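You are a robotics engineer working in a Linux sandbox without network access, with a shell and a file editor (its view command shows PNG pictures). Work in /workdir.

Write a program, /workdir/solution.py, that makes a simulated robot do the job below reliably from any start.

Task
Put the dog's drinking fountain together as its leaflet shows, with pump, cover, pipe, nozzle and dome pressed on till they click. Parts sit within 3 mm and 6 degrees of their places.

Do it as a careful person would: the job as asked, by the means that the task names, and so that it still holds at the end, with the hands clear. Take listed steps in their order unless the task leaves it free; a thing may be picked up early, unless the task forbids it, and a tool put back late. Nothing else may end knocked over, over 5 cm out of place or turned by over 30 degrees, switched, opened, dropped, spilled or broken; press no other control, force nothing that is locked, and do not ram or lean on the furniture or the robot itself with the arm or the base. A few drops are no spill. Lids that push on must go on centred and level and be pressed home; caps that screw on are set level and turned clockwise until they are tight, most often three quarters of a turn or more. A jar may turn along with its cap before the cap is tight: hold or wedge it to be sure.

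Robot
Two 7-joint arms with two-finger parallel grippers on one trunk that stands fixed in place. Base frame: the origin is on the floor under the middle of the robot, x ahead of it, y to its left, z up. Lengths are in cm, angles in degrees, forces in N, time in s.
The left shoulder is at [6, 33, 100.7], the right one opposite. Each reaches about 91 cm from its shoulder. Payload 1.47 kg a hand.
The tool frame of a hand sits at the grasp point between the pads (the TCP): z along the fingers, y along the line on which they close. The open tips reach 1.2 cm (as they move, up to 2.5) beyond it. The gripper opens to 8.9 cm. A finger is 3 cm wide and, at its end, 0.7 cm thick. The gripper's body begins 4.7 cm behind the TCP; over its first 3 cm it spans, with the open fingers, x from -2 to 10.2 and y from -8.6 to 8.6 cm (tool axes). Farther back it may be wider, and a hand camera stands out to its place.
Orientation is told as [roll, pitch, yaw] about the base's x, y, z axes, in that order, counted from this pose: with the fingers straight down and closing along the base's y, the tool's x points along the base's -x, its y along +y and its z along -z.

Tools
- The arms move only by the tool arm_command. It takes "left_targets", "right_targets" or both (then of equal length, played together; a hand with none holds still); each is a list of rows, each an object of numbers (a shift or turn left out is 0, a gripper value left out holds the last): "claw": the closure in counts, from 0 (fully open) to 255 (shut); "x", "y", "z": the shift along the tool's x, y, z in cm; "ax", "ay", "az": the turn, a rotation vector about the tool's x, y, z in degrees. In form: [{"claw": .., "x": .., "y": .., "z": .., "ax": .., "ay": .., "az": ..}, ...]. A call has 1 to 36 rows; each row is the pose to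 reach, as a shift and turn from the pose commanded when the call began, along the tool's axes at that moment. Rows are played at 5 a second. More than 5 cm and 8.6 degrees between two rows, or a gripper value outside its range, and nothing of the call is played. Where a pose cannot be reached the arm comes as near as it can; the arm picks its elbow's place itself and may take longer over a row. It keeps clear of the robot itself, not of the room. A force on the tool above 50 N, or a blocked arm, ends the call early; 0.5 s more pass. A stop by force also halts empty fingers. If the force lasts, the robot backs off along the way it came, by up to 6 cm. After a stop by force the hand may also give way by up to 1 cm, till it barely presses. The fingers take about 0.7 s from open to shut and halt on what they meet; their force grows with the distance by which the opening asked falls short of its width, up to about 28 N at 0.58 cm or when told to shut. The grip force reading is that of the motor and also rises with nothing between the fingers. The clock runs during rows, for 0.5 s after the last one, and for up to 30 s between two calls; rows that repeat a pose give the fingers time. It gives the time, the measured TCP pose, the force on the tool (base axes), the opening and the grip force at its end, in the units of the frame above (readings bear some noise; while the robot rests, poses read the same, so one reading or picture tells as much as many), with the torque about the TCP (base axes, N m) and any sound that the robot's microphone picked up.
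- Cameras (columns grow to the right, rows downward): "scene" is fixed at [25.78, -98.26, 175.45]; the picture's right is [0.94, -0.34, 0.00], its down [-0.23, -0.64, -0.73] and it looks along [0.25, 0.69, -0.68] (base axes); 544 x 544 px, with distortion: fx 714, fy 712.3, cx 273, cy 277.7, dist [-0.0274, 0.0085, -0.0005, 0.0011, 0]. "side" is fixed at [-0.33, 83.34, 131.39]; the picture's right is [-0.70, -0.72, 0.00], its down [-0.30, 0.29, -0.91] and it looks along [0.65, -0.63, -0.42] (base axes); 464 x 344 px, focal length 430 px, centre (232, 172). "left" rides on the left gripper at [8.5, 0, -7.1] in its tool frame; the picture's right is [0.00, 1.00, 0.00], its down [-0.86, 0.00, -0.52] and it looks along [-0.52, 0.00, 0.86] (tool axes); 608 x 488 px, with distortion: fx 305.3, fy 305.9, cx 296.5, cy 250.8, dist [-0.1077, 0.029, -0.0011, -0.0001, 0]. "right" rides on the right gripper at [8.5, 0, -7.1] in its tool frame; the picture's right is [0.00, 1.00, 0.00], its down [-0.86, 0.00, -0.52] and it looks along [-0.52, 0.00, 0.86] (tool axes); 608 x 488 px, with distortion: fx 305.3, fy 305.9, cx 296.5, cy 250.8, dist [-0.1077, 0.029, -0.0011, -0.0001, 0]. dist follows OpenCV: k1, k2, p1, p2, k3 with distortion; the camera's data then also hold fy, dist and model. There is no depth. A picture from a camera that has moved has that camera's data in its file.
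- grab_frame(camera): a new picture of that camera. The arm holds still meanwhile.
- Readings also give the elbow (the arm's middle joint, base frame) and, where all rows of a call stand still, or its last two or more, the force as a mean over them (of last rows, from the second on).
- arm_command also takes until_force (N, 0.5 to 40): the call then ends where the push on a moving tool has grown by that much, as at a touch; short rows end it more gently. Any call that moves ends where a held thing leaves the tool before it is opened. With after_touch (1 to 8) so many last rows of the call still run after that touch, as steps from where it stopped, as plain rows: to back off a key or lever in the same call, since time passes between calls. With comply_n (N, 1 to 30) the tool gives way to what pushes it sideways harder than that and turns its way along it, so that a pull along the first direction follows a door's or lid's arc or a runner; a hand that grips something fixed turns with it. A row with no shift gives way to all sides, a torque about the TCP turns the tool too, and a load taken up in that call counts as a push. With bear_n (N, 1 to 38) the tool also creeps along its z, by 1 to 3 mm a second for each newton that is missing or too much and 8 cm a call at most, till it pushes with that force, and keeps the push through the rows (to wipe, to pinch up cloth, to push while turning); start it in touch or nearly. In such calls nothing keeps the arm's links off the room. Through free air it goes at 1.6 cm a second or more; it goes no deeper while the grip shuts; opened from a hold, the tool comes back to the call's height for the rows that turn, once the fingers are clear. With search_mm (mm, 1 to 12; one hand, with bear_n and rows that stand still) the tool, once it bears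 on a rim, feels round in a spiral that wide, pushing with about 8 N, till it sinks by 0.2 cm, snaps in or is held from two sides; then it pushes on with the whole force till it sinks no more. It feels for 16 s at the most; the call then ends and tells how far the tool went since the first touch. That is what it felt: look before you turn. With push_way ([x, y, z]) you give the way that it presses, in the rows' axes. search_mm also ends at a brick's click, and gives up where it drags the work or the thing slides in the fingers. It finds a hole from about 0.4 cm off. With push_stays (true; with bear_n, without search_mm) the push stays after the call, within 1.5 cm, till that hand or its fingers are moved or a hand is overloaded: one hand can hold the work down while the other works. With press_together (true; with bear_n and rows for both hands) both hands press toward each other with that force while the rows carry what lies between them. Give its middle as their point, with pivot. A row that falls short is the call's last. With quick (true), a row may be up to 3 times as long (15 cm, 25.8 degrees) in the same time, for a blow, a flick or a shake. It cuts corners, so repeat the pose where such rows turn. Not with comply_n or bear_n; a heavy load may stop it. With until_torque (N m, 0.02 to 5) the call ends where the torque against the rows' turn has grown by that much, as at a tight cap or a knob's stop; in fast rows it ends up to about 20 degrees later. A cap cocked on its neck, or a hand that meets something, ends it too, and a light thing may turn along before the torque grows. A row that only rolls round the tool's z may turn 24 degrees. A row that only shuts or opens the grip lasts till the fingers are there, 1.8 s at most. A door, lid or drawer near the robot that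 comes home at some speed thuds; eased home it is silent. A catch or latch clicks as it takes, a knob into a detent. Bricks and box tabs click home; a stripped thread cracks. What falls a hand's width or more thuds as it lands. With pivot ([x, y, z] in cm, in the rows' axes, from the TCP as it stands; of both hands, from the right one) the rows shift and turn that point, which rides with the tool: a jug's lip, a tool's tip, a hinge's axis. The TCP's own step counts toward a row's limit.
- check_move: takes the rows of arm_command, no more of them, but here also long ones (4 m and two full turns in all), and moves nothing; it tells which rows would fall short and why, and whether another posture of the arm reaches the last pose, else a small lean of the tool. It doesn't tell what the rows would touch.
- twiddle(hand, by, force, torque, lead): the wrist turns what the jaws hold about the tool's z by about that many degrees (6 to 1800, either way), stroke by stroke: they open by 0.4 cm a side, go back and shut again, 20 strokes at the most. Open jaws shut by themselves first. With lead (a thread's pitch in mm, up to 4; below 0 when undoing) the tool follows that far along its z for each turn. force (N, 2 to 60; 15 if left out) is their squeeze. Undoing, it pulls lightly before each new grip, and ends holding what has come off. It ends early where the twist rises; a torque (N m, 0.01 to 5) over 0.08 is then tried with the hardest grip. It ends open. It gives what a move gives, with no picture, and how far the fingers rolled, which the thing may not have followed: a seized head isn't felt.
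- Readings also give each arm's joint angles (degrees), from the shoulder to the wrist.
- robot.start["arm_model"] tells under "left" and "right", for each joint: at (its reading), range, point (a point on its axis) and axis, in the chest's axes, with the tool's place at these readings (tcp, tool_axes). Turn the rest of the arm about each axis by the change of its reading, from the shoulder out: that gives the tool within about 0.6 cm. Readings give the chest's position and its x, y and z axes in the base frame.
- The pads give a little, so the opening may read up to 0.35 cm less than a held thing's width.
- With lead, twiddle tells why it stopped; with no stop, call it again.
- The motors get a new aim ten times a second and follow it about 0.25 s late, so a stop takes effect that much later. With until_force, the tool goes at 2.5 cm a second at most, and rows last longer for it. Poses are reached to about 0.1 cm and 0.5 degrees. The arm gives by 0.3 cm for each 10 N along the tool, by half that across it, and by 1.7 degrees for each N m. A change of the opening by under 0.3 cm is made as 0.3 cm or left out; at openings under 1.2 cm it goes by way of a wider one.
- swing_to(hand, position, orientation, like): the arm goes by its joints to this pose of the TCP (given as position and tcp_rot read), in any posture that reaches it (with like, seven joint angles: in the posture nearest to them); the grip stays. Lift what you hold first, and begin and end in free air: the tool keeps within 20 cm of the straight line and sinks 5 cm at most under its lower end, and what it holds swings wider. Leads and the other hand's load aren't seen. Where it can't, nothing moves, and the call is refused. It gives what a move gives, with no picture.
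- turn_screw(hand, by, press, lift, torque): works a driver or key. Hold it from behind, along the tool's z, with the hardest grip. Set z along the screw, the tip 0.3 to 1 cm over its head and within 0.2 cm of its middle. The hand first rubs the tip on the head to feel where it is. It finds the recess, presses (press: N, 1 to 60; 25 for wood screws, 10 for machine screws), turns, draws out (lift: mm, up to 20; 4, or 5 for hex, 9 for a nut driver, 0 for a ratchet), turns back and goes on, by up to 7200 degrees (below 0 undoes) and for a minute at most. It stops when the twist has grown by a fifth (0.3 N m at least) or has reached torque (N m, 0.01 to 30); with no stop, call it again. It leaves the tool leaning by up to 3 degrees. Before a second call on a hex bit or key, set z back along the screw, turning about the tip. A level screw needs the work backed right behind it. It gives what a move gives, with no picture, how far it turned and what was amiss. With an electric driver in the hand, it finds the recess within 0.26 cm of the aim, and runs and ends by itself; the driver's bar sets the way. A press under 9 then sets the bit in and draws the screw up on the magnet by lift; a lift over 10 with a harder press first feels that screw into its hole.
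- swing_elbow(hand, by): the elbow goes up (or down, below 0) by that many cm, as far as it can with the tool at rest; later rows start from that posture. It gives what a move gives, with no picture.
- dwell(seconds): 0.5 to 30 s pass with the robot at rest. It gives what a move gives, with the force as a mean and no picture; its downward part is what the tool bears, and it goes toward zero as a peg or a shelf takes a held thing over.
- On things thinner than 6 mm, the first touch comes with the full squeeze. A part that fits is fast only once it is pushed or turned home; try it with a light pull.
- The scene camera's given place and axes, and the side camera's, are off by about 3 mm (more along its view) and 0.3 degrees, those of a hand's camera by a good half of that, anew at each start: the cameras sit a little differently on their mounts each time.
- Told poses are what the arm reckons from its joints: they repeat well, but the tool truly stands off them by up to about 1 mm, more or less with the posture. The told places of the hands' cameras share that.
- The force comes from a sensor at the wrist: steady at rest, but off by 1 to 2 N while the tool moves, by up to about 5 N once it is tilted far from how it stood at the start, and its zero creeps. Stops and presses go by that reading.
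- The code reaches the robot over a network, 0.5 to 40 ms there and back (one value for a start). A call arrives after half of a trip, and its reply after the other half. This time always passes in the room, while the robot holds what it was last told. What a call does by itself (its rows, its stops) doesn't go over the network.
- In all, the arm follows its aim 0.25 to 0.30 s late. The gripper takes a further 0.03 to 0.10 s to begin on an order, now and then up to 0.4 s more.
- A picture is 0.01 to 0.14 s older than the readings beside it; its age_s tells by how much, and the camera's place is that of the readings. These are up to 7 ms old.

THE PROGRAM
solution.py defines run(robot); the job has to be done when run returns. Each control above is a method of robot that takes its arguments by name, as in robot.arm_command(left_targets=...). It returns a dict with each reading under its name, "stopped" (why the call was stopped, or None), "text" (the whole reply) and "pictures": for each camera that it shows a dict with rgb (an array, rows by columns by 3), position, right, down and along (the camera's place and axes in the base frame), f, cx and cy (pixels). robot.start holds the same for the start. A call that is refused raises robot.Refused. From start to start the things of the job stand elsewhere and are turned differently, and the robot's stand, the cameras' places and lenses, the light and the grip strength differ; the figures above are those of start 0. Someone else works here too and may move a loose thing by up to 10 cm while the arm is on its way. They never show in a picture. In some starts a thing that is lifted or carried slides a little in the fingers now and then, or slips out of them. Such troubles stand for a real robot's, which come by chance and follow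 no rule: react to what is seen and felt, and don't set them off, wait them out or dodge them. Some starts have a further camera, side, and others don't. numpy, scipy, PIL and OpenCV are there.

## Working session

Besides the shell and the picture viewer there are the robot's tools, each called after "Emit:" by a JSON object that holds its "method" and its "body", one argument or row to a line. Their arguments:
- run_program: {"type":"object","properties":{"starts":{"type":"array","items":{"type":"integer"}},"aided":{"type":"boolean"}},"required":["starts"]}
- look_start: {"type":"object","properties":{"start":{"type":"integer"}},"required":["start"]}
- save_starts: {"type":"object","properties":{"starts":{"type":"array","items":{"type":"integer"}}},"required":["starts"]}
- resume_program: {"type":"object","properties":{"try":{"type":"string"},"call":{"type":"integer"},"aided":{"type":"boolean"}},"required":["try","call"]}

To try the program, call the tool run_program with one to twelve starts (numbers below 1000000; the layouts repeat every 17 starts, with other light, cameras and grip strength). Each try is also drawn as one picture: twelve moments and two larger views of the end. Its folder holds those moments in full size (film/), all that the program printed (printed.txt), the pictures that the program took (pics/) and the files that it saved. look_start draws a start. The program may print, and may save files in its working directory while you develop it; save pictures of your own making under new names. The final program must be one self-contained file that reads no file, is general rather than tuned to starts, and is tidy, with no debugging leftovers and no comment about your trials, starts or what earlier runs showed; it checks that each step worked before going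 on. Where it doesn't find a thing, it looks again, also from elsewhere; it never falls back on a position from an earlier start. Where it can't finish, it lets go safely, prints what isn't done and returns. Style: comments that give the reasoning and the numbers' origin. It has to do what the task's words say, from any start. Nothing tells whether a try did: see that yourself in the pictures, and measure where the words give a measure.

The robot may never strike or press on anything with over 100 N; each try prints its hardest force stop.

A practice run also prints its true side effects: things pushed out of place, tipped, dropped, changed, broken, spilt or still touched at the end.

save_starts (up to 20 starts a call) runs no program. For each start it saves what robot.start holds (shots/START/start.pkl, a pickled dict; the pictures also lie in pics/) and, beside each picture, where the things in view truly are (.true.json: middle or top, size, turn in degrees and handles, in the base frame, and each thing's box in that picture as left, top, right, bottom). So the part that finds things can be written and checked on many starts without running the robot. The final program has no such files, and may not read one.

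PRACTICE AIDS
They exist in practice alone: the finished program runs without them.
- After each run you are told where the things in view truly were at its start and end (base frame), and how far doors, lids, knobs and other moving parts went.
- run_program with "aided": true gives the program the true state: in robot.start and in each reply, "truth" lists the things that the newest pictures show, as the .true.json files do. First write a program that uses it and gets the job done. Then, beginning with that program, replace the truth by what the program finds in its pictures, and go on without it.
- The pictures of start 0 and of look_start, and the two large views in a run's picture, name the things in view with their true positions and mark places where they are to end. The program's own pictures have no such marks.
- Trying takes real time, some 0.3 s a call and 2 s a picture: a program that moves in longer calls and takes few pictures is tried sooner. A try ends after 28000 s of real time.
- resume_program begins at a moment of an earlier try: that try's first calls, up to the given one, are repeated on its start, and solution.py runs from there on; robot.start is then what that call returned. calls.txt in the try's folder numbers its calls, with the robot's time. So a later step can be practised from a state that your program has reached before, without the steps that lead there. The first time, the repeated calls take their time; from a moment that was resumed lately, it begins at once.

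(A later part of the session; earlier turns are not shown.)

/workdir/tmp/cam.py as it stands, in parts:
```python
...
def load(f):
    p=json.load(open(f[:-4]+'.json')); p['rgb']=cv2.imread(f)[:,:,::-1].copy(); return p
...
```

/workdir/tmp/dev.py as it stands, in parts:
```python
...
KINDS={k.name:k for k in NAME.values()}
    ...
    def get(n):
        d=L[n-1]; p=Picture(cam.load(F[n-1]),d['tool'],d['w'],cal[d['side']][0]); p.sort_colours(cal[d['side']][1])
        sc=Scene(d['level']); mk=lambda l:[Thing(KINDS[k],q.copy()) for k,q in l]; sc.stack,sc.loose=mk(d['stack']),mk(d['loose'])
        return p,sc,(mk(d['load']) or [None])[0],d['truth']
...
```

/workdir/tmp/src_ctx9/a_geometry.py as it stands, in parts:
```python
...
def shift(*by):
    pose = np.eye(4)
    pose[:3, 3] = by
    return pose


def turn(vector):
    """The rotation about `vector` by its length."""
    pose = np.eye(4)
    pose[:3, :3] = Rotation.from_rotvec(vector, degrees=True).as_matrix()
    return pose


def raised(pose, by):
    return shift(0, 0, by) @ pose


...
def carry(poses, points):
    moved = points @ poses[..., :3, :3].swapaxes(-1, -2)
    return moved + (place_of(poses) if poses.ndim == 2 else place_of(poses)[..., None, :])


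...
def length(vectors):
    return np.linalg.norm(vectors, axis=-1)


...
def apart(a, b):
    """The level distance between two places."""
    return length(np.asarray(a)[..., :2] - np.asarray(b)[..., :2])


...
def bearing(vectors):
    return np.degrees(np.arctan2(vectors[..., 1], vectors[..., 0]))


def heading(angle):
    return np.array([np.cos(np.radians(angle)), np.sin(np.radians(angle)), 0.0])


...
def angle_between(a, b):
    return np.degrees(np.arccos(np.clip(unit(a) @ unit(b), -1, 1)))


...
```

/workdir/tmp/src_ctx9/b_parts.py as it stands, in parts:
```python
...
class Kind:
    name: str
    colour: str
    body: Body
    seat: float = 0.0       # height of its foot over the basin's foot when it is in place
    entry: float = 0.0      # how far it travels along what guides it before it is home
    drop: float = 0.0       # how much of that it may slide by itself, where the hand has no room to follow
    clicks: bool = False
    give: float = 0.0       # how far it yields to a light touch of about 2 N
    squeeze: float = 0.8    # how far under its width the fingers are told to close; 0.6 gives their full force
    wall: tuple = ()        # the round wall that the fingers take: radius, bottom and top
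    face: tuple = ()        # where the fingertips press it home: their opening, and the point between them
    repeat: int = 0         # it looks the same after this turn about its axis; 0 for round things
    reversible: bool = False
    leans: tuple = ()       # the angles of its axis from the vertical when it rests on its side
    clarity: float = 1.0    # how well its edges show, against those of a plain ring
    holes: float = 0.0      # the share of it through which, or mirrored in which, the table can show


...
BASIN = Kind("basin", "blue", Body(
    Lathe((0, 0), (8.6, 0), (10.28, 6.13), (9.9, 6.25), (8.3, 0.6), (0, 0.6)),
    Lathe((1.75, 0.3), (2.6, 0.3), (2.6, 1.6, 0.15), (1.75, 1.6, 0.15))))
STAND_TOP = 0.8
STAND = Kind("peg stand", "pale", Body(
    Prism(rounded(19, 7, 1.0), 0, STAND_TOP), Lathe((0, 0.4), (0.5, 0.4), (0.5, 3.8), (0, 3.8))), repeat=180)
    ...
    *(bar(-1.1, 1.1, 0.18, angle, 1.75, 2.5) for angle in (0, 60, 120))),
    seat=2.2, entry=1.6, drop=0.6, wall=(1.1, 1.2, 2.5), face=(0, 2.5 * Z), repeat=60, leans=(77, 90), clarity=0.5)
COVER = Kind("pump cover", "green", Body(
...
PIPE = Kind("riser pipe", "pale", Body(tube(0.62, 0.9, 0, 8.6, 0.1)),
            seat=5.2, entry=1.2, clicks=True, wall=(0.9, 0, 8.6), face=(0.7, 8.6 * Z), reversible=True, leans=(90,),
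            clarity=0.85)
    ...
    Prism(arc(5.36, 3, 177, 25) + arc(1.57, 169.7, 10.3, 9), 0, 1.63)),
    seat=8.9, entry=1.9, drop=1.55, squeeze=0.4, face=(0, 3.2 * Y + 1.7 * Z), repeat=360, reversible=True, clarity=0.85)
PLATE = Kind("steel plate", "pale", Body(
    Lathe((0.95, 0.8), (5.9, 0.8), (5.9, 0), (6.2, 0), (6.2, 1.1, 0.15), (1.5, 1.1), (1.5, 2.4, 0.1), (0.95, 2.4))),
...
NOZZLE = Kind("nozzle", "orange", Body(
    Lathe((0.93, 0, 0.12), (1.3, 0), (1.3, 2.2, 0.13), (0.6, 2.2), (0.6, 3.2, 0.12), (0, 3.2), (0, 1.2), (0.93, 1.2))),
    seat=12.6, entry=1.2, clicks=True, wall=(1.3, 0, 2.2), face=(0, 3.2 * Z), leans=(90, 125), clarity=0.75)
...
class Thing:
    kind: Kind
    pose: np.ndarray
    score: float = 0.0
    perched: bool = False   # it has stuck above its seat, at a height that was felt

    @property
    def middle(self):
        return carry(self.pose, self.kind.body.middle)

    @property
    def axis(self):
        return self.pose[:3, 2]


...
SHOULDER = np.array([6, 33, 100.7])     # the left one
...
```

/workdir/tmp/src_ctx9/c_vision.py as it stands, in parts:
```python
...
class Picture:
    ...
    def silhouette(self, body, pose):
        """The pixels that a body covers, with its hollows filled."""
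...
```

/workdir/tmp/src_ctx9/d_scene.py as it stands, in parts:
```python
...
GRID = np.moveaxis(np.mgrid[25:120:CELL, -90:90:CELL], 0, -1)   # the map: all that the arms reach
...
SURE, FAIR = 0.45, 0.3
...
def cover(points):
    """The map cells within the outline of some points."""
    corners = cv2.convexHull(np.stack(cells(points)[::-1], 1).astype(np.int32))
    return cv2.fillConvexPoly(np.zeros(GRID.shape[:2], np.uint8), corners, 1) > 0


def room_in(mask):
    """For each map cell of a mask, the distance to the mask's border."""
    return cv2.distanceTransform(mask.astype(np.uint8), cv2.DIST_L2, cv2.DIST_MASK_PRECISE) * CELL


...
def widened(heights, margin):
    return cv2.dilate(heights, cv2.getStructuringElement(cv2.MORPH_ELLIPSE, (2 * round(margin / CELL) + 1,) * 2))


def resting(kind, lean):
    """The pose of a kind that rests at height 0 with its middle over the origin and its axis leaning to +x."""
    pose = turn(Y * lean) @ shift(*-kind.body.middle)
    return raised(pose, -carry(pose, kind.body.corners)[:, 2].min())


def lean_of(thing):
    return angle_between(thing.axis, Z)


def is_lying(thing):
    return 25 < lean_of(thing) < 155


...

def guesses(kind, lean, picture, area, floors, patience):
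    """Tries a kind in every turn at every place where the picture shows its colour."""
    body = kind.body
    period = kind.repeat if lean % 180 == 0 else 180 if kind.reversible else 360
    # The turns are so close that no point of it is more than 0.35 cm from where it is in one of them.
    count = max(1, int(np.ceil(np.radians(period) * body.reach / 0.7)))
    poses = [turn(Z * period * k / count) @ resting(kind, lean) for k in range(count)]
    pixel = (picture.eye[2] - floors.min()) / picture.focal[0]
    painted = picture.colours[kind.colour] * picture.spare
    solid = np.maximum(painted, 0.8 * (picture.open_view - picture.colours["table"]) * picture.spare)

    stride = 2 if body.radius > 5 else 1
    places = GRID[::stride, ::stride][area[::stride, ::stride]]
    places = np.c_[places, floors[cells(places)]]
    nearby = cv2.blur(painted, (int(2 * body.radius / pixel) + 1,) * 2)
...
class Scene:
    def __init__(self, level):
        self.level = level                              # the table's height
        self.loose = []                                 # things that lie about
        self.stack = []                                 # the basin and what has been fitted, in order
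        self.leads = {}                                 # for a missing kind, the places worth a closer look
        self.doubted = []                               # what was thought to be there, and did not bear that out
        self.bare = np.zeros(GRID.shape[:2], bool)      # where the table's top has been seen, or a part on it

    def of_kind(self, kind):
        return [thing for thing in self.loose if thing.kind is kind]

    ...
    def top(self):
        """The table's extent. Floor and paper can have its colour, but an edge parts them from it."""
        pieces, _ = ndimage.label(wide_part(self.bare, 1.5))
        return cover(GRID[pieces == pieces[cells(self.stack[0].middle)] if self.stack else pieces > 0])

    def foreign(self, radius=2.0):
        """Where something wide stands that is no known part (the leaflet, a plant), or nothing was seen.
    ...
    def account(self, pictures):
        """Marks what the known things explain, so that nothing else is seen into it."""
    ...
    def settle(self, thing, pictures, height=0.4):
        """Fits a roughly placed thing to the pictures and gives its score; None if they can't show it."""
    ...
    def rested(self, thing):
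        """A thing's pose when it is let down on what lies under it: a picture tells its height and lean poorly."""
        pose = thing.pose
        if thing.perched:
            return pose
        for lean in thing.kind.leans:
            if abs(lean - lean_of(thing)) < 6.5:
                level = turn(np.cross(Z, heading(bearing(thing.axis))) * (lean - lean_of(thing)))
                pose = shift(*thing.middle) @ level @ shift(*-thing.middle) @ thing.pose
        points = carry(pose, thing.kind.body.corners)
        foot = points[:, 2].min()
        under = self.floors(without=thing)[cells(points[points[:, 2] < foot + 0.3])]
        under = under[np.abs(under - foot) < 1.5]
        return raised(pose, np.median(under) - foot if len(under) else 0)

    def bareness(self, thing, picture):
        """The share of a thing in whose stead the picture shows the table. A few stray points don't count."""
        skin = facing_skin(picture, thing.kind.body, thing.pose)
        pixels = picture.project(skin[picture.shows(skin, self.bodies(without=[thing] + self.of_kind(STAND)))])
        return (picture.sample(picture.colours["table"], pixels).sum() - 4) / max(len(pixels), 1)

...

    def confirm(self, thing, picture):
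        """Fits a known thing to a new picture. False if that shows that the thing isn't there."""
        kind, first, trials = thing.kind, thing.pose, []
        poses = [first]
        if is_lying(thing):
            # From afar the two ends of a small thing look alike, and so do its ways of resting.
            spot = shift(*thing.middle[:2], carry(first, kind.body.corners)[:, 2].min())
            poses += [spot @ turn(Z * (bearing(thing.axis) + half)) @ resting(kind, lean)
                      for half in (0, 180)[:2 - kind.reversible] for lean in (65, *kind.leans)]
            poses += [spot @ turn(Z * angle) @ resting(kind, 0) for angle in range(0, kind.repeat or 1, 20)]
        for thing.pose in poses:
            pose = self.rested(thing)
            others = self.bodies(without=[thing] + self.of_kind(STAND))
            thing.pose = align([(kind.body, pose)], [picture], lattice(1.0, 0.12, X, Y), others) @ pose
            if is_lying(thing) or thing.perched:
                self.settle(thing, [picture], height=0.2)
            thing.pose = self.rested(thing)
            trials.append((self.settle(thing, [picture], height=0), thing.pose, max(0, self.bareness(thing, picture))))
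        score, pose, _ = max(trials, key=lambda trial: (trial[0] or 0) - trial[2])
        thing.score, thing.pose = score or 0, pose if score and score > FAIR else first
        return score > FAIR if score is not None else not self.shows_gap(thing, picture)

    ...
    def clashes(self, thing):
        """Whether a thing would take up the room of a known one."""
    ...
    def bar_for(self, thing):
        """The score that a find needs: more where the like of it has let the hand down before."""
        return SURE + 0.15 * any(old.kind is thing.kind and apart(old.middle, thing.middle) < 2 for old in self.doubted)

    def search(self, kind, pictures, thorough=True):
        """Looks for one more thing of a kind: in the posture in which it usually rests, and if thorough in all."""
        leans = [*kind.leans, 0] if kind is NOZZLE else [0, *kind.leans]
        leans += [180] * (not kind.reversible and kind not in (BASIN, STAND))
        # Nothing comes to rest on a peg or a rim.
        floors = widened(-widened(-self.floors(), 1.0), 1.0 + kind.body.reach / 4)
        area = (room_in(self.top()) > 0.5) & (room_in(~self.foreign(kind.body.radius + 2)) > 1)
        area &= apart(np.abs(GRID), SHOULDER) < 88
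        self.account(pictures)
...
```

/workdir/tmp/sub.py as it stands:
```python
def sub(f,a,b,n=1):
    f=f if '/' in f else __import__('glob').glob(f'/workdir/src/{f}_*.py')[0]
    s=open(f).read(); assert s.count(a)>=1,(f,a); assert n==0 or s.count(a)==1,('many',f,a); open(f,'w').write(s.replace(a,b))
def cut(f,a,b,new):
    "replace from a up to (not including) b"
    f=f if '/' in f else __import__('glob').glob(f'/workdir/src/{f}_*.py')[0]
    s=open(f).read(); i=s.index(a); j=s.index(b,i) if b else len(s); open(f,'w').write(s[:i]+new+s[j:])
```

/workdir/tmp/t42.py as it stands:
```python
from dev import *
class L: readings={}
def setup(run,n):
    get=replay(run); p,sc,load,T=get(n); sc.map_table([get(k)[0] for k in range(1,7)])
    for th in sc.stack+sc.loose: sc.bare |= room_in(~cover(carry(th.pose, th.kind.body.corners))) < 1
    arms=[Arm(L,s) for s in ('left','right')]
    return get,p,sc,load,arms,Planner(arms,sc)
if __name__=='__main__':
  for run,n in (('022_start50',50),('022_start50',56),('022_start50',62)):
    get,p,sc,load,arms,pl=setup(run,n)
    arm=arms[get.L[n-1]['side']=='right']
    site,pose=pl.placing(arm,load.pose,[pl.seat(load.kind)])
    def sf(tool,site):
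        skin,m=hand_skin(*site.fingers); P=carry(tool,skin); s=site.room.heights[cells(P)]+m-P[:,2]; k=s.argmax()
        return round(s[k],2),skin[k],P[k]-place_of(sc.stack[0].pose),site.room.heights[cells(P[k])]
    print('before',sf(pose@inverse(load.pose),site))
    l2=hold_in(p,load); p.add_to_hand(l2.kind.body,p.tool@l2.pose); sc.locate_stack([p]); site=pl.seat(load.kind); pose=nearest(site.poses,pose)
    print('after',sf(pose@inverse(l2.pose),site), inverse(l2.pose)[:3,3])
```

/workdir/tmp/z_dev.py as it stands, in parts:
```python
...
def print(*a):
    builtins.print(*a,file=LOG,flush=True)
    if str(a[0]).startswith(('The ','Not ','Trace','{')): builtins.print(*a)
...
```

View /workdir/tmp/o.png

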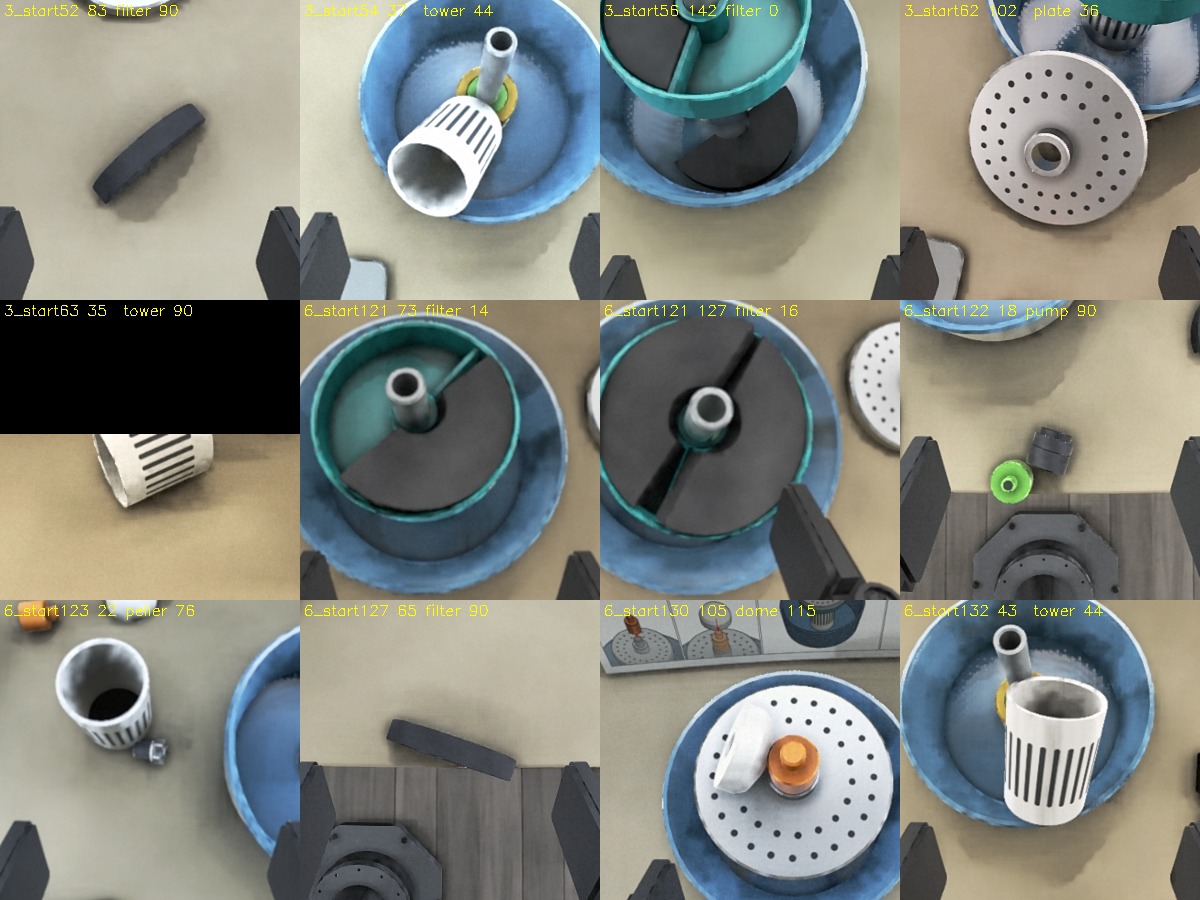

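```bash
cd /workdir/tmp; cat > ed.py <<'E'
from sub import *
sub('b','''    clarity: float = 1.0 ''','''    rolls: tuple = (0,)     # the turns about its own axis to be told apart when it does so
    clarity: float = 1.0 ''')
sub('b','''repeat=60, leans=(77, 90), clarity=0.5)''','''repeat=60, leans=(77,),
    rolls=(0, 20, 40), clarity=0.5)''')
sub('b','''repeat=360, reversible=True, clarity=0.85)''','''repeat=360, reversible=True,
    leans=(90,), rolls=(90, 270), clarity=0.85)''')
sub('b',"perched: bool = False   # it has stuck above its seat, at a height that was felt","perched: bool = False   # it has stuck above its seat or leans on the fountain, so nothing level bears it")
cut('d','def resting(','def lean_of','''def resting(kind, lean, roll=0):
    """The pose of a kind that rests at height 0 with its middle over the origin and its axis leaning to +x."""
    pose = turn(Y * lean) @ turn(Z * roll) @ shift(*-kind.body.middle)
    return raised(pose, -carry(pose, kind.body.corners)[:, 2].min())


def postures(kind, leans):
    return [resting(kind, lean, roll) for lean in leans for roll in (kind.rolls if lean % 180 else [0])]


''')
sub('d','''def guesses(kind, lean, picture, area, floors, patience):
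    """Tries a kind in every turn at every place where the picture shows its colour."""
    body = kind.body
    period = kind.repeat if lean % 180 == 0 else 180 if kind.reversible else 360
''','''def guesses(kind, posture, picture, area, floors, patience):
    """Tries a kind in every turn at every place where the picture shows its colour."""
    body, lean = kind.body, round(angle_between(posture[:3, 2], Z))
    period = kind.repeat if lean % 180 == 0 else 180 if kind.reversible and lean == 90 else 360
''')
sub('d','''@ resting(kind, lean) for k in range(count)]''','''@ posture for k in range(count)]''')
sub('d','''        self.bare = np.zeros''','''        self.tumbled = {NOZZLE}                         # the kinds that need not be upright; the nozzle is laid out so
        self.bare = np.zeros''')
sub('d','''    def confirm(self''','''    def misfit(self, thing, picture):
        """How badly a thing's outline fits: table where it should be, and something else within 12 pixels of it."""
        away = cv2.distanceTransform(1 - picture.silhouette(thing.kind.body, thing.pose), cv2.DIST_L2, 3)
        unknown = (picture.open_view - picture.colours["table"]) * picture.spare
        return max(0, self.bareness(thing, picture)) + np.average(unknown, weights=(away > 2) * (away < 12) + 1e-9)

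    def confirm(self''')
cut('d','        if is_lying(thing):\n            # From afar','        for thing.pose in poses:','''        if thing.perched:
            # It may hang down on one side.
            poses += [shift(*thing.middle) @ turn(lean * heading(angle)) @ shift(*-thing.middle) @ first
                      for lean in (20, 40) for angle in range(0, 360, 45)]
        elif is_lying(thing):
            # From afar the two ends of a small thing look alike, and so do its ways of resting.
            spot = shift(*thing.middle[:2], carry(first, kind.body.corners)[:, 2].min())
            poses += [spot @ turn(Z * (bearing(thing.axis) + half)) @ posture
                      for half in (0, 180)[:2 - kind.reversible] for posture in postures(kind, (65, *kind.leans))]
            poses += [spot @ turn(Z * angle) @ resting(kind, 0) for angle in range(0, kind.repeat or 1, 20)]
''')
sub('d',"thing.pose, max(0, self.bareness(thing, picture))))","thing.pose, self.misfit(thing, picture)))")
cut('d','    def search(self',None,'''    def finds(self, trials, pictures):
        """Fits guesses to the picture that each came from, then to all. Yields those that hold good, each with a rank."""
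        for guess, picture in trials:
            if (self.settle(guess, [picture]) or 0) > FAIR:
                self.hints.append((guess.score, guess.middle))
                if (self.settle(guess, pictures) or 0) > self.bar_for(guess):
                    # A chance match in mid air is lost when the thing is let down.
                    guess.pose = self.rested(guess)
                    if (self.settle(guess, pictures, height=0) or 0) > self.bar_for(guess) - 0.07:
                        yield guess.score - self.misfit(guess, picture), guess

    def search(self, kind, pictures, thorough=True):
        """Looks for one more thing of a kind: in its usual posture, and if thorough in any that it may have got into."""
        def best(choices, area, count):
            trials = [(guess, picture) for posture, floors in choices for picture in pictures
                      for guess in guesses(kind, posture, picture, area, floors, 6 if thorough else 1)
                      if not self.clashes(guess)]
            return sorted(trials, key=lambda trial: -trial[0].score)[:count]

        tumbled = thorough and kind in self.tumbled
        leans = [*kind.leans, 0] if kind is NOZZLE else [0, *kind.leans]
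        leans = leans + [180] * (not kind.reversible and kind not in (BASIN, STAND)) if tumbled else leans[:1]
        # Nothing comes to rest on a peg or a rim.
        floors = widened(-widened(-self.floors(), 1.0), 1.0 + kind.body.reach / 4)
        area = (room_in(self.top()) > 0.5) & (room_in(~self.foreign(kind.body.radius + 2)) > 1)
        area &= apart(np.abs(GRID), SHOULDER) < 88
        self.account(pictures)
        self.hints = []
        trials = [trial for posture in postures(kind, leans) for trial in best([(posture, floors)], area, 8)]
        trials += [(Thing(PIPE, raised(stand.pose, STAND_TOP)), min(pictures, key=lambda p: apart(p.eye, stand.middle)))
                   for stand in self.of_kind(STAND) if kind is PIPE]
        found = list(self.finds(trials, pictures))
        if tumbled and self.stack and kind.body.reach > 3 and not any(thing.score > SURE + 0.1 for _, thing in found):
            # A large part can also lean on the fountain, at any angle and height.
            choices = product(postures(kind, range(20, 90, 15)), self.level + np.arange(0.3, 7, 2)[:, None, None] + 0 * floors)
            trials = best(choices, area & (apart(GRID, self.stack[0].middle) < 17), 12)
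            for guess, _ in trials:
                guess.perched = True
            found += self.finds(trials, pictures)
        for picture in pictures:
            picture.spare = np.ones_like(picture.spare)
        if not found:
            leads = self.leads.setdefault(kind, [])
            for _, place in sorted(self.hints, key=lambda hint: -hint[0]):
                if len(leads) < 4 and all(apart(place, lead) > 8 for lead in leads):
                    leads.append(place)
            return None
        thing = max(found, key=lambda entry: entry[0])[1]
        (self.stack if kind is BASIN else self.loose).append(thing)
        self.bare |= room_in(~cover(carry(thing.pose, kind.body.corners))) < 1
        return thing
''')
E
python3 ed.py; cd ..; cat > tmp/t76.py <<'E'
from t42 import *
import time
keep=pickle.load(open('tmp/cases.pkl','rb'))
keep+=[('026_start128','impeller',dict(centre=[55.85,40.35,75.25],tilt=180),[16,19,22]),('026_start129','impeller',dict(centre=[48.45,49.03,75.25],tilt=180),[20,23,26,32]),('026_start130','impeller',dict(centre=[63.1,60.2,75],tilt=76),[20])]
sel=sys.argv[1]
last=None
for run,k,t,ns in keep:
    if not eval(sel): continue
    if run!=last: get,_,sc0,*_=setup(run,7); last=run
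    o=''
    for n in ns[:int(sys.argv[2])]:
        p,sc,_,_=get(n); sc.bare=sc0.bare.copy(); kind=KINDS[k]; sc.tumbled.add(kind); t0=time.time()
        th=sc.search(kind,[p])
        o+=f' | {n} '+('none' if th is None else f"{th.score:.2f} l{lean_of(th):.0f}{'P'*th.perched} e{length(th.middle-t['centre']):.1f}")+f' {time.time()-t0:.0f}s'
    print(run,k,t['tilt'],o,flush=True)
E
(python3 tmp/t76.py "k=='impeller'" 6 > tmp/o1.txt 2>&1 & python3 tmp/t76.py "k!='impeller' and t['tilt']>3" 3 > tmp/o2.txt 2>&1; wait); cat tmp/o1.txt tmp/o2.txt
```

```text
023_start51 impeller 76  | 17 0.56 l77 e0.1 4s | 20 0.54 l77 e0.1 4s | 21 0.65 l77 e0.1 4s | 24 0.67 l77 e0.1 3s | 25 0.54 l77 e0.2 3s | 29 0.64 l77 e0.3 3s
023_start55 impeller 76  | 21 0.70 l77 e0.3 3s
023_start62 impeller 0  | 16 0.81 l0 e0.2 5s
026_start121 impeller 76  | 15 0.73 l180 e1.2 6s | 18 0.62 l77 e0.0 5s
026_start123 impeller 76  | 17 none 4s | 18 0.57 l180 e0.7 3s | 21 none 3s | 22 0.72 l180 e0.7 3s | 25 0.54 l180 e0.7 4s | 26 0.50 l180 e0.9 3s
026_start130 impeller 76 
026_start131 impeller 76  | 31 0.45 l77 e0.9 8s
026_start128 impeller 180  | 16 0.99 l180 e0.0 5s | 19 0.95 l180 e0.0 4s | 22 0.96 l180 e0.1 4s
026_start129 impeller 180  | 20 0.75 l180 e0.0 4s | 23 0.94 l180 e0.0 4s | 26 0.56 l180 e0.0 4s | 32 0.63 l180 e0.0 4s
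026_start130 impeller 76  | 20 0.64 l77 e0.1 4s
023_start52 charcoal filter 90  | 66 0.72 l90 e0.1 2s | 77 0.67 l90 e0.2 1s | 83 0.66 l90 e0.2 1s
023_start54 slotted tower 44  | 37 0.49 l40P e1.1 20s | 45 none 13s | 46 0.56 l43P e0.2 18s
023_start55 riser pipe 90  | 41 0.71 l90 e0.1 2s
023_start55 riser pipe 136  | 48 0.54 l89P e0.3 17s
023_start55 riser pipe 90  | 58 0.77 l90 e0.1 1s | 61 0.65 l90 e0.1 1s
023_start62 slotted tower 90  | 37 0.66 l90 e0.2 1s
023_start62 steel plate 36  | 68 0.67 l36P e0.2 16s | 73 none 20s | 75 0.51 l48P e28.7 13s
023_start63 slotted tower 90 
026_start121 foam sleeve 90 
026_start121 charcoal filter 14  | 72 none 19s | 73 none 24s | 77 none 17s
026_start121 charcoal filter 16  | 111 none 17s | 118 none 9s | 127 none 20s
026_start122 pump 90  | 17 none 1s | 18 none 1s | 25 none 1s
026_start124 pump 90  | 12 0.57 l90 e0.1 1s
026_start124 pump cover 90 
026_start124 nozzle 126  | 74 0.79 l125 e0.2 2s
026_start127 slotted tower 90  | 32 0.54 l90 e0.1 2s
026_start127 charcoal filter 90  | 45 0.63 l90 e0.2 2s | 46 0.69 l90 e1.0 2s | 55 none 6s
026_start130 pump cover 134  | 32 0.74 l132 e0.2 2s
026_start130 slotted tower 90  | 52 0.68 l90 e0.1 2s
026_start130 dome 180  | 98 0.84 l180 e0.2 1s
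026_start130 dome 115  | 105 none 1s | 112 none 1s | 128 none 1s
026_start132 riser pipe 90  | 34 0.83 l90 e0.1 2s
026_start132 slotted tower 44  | 43 0.46 l42P e3.4 19s | 52 none 16s | 53 none 13s
```

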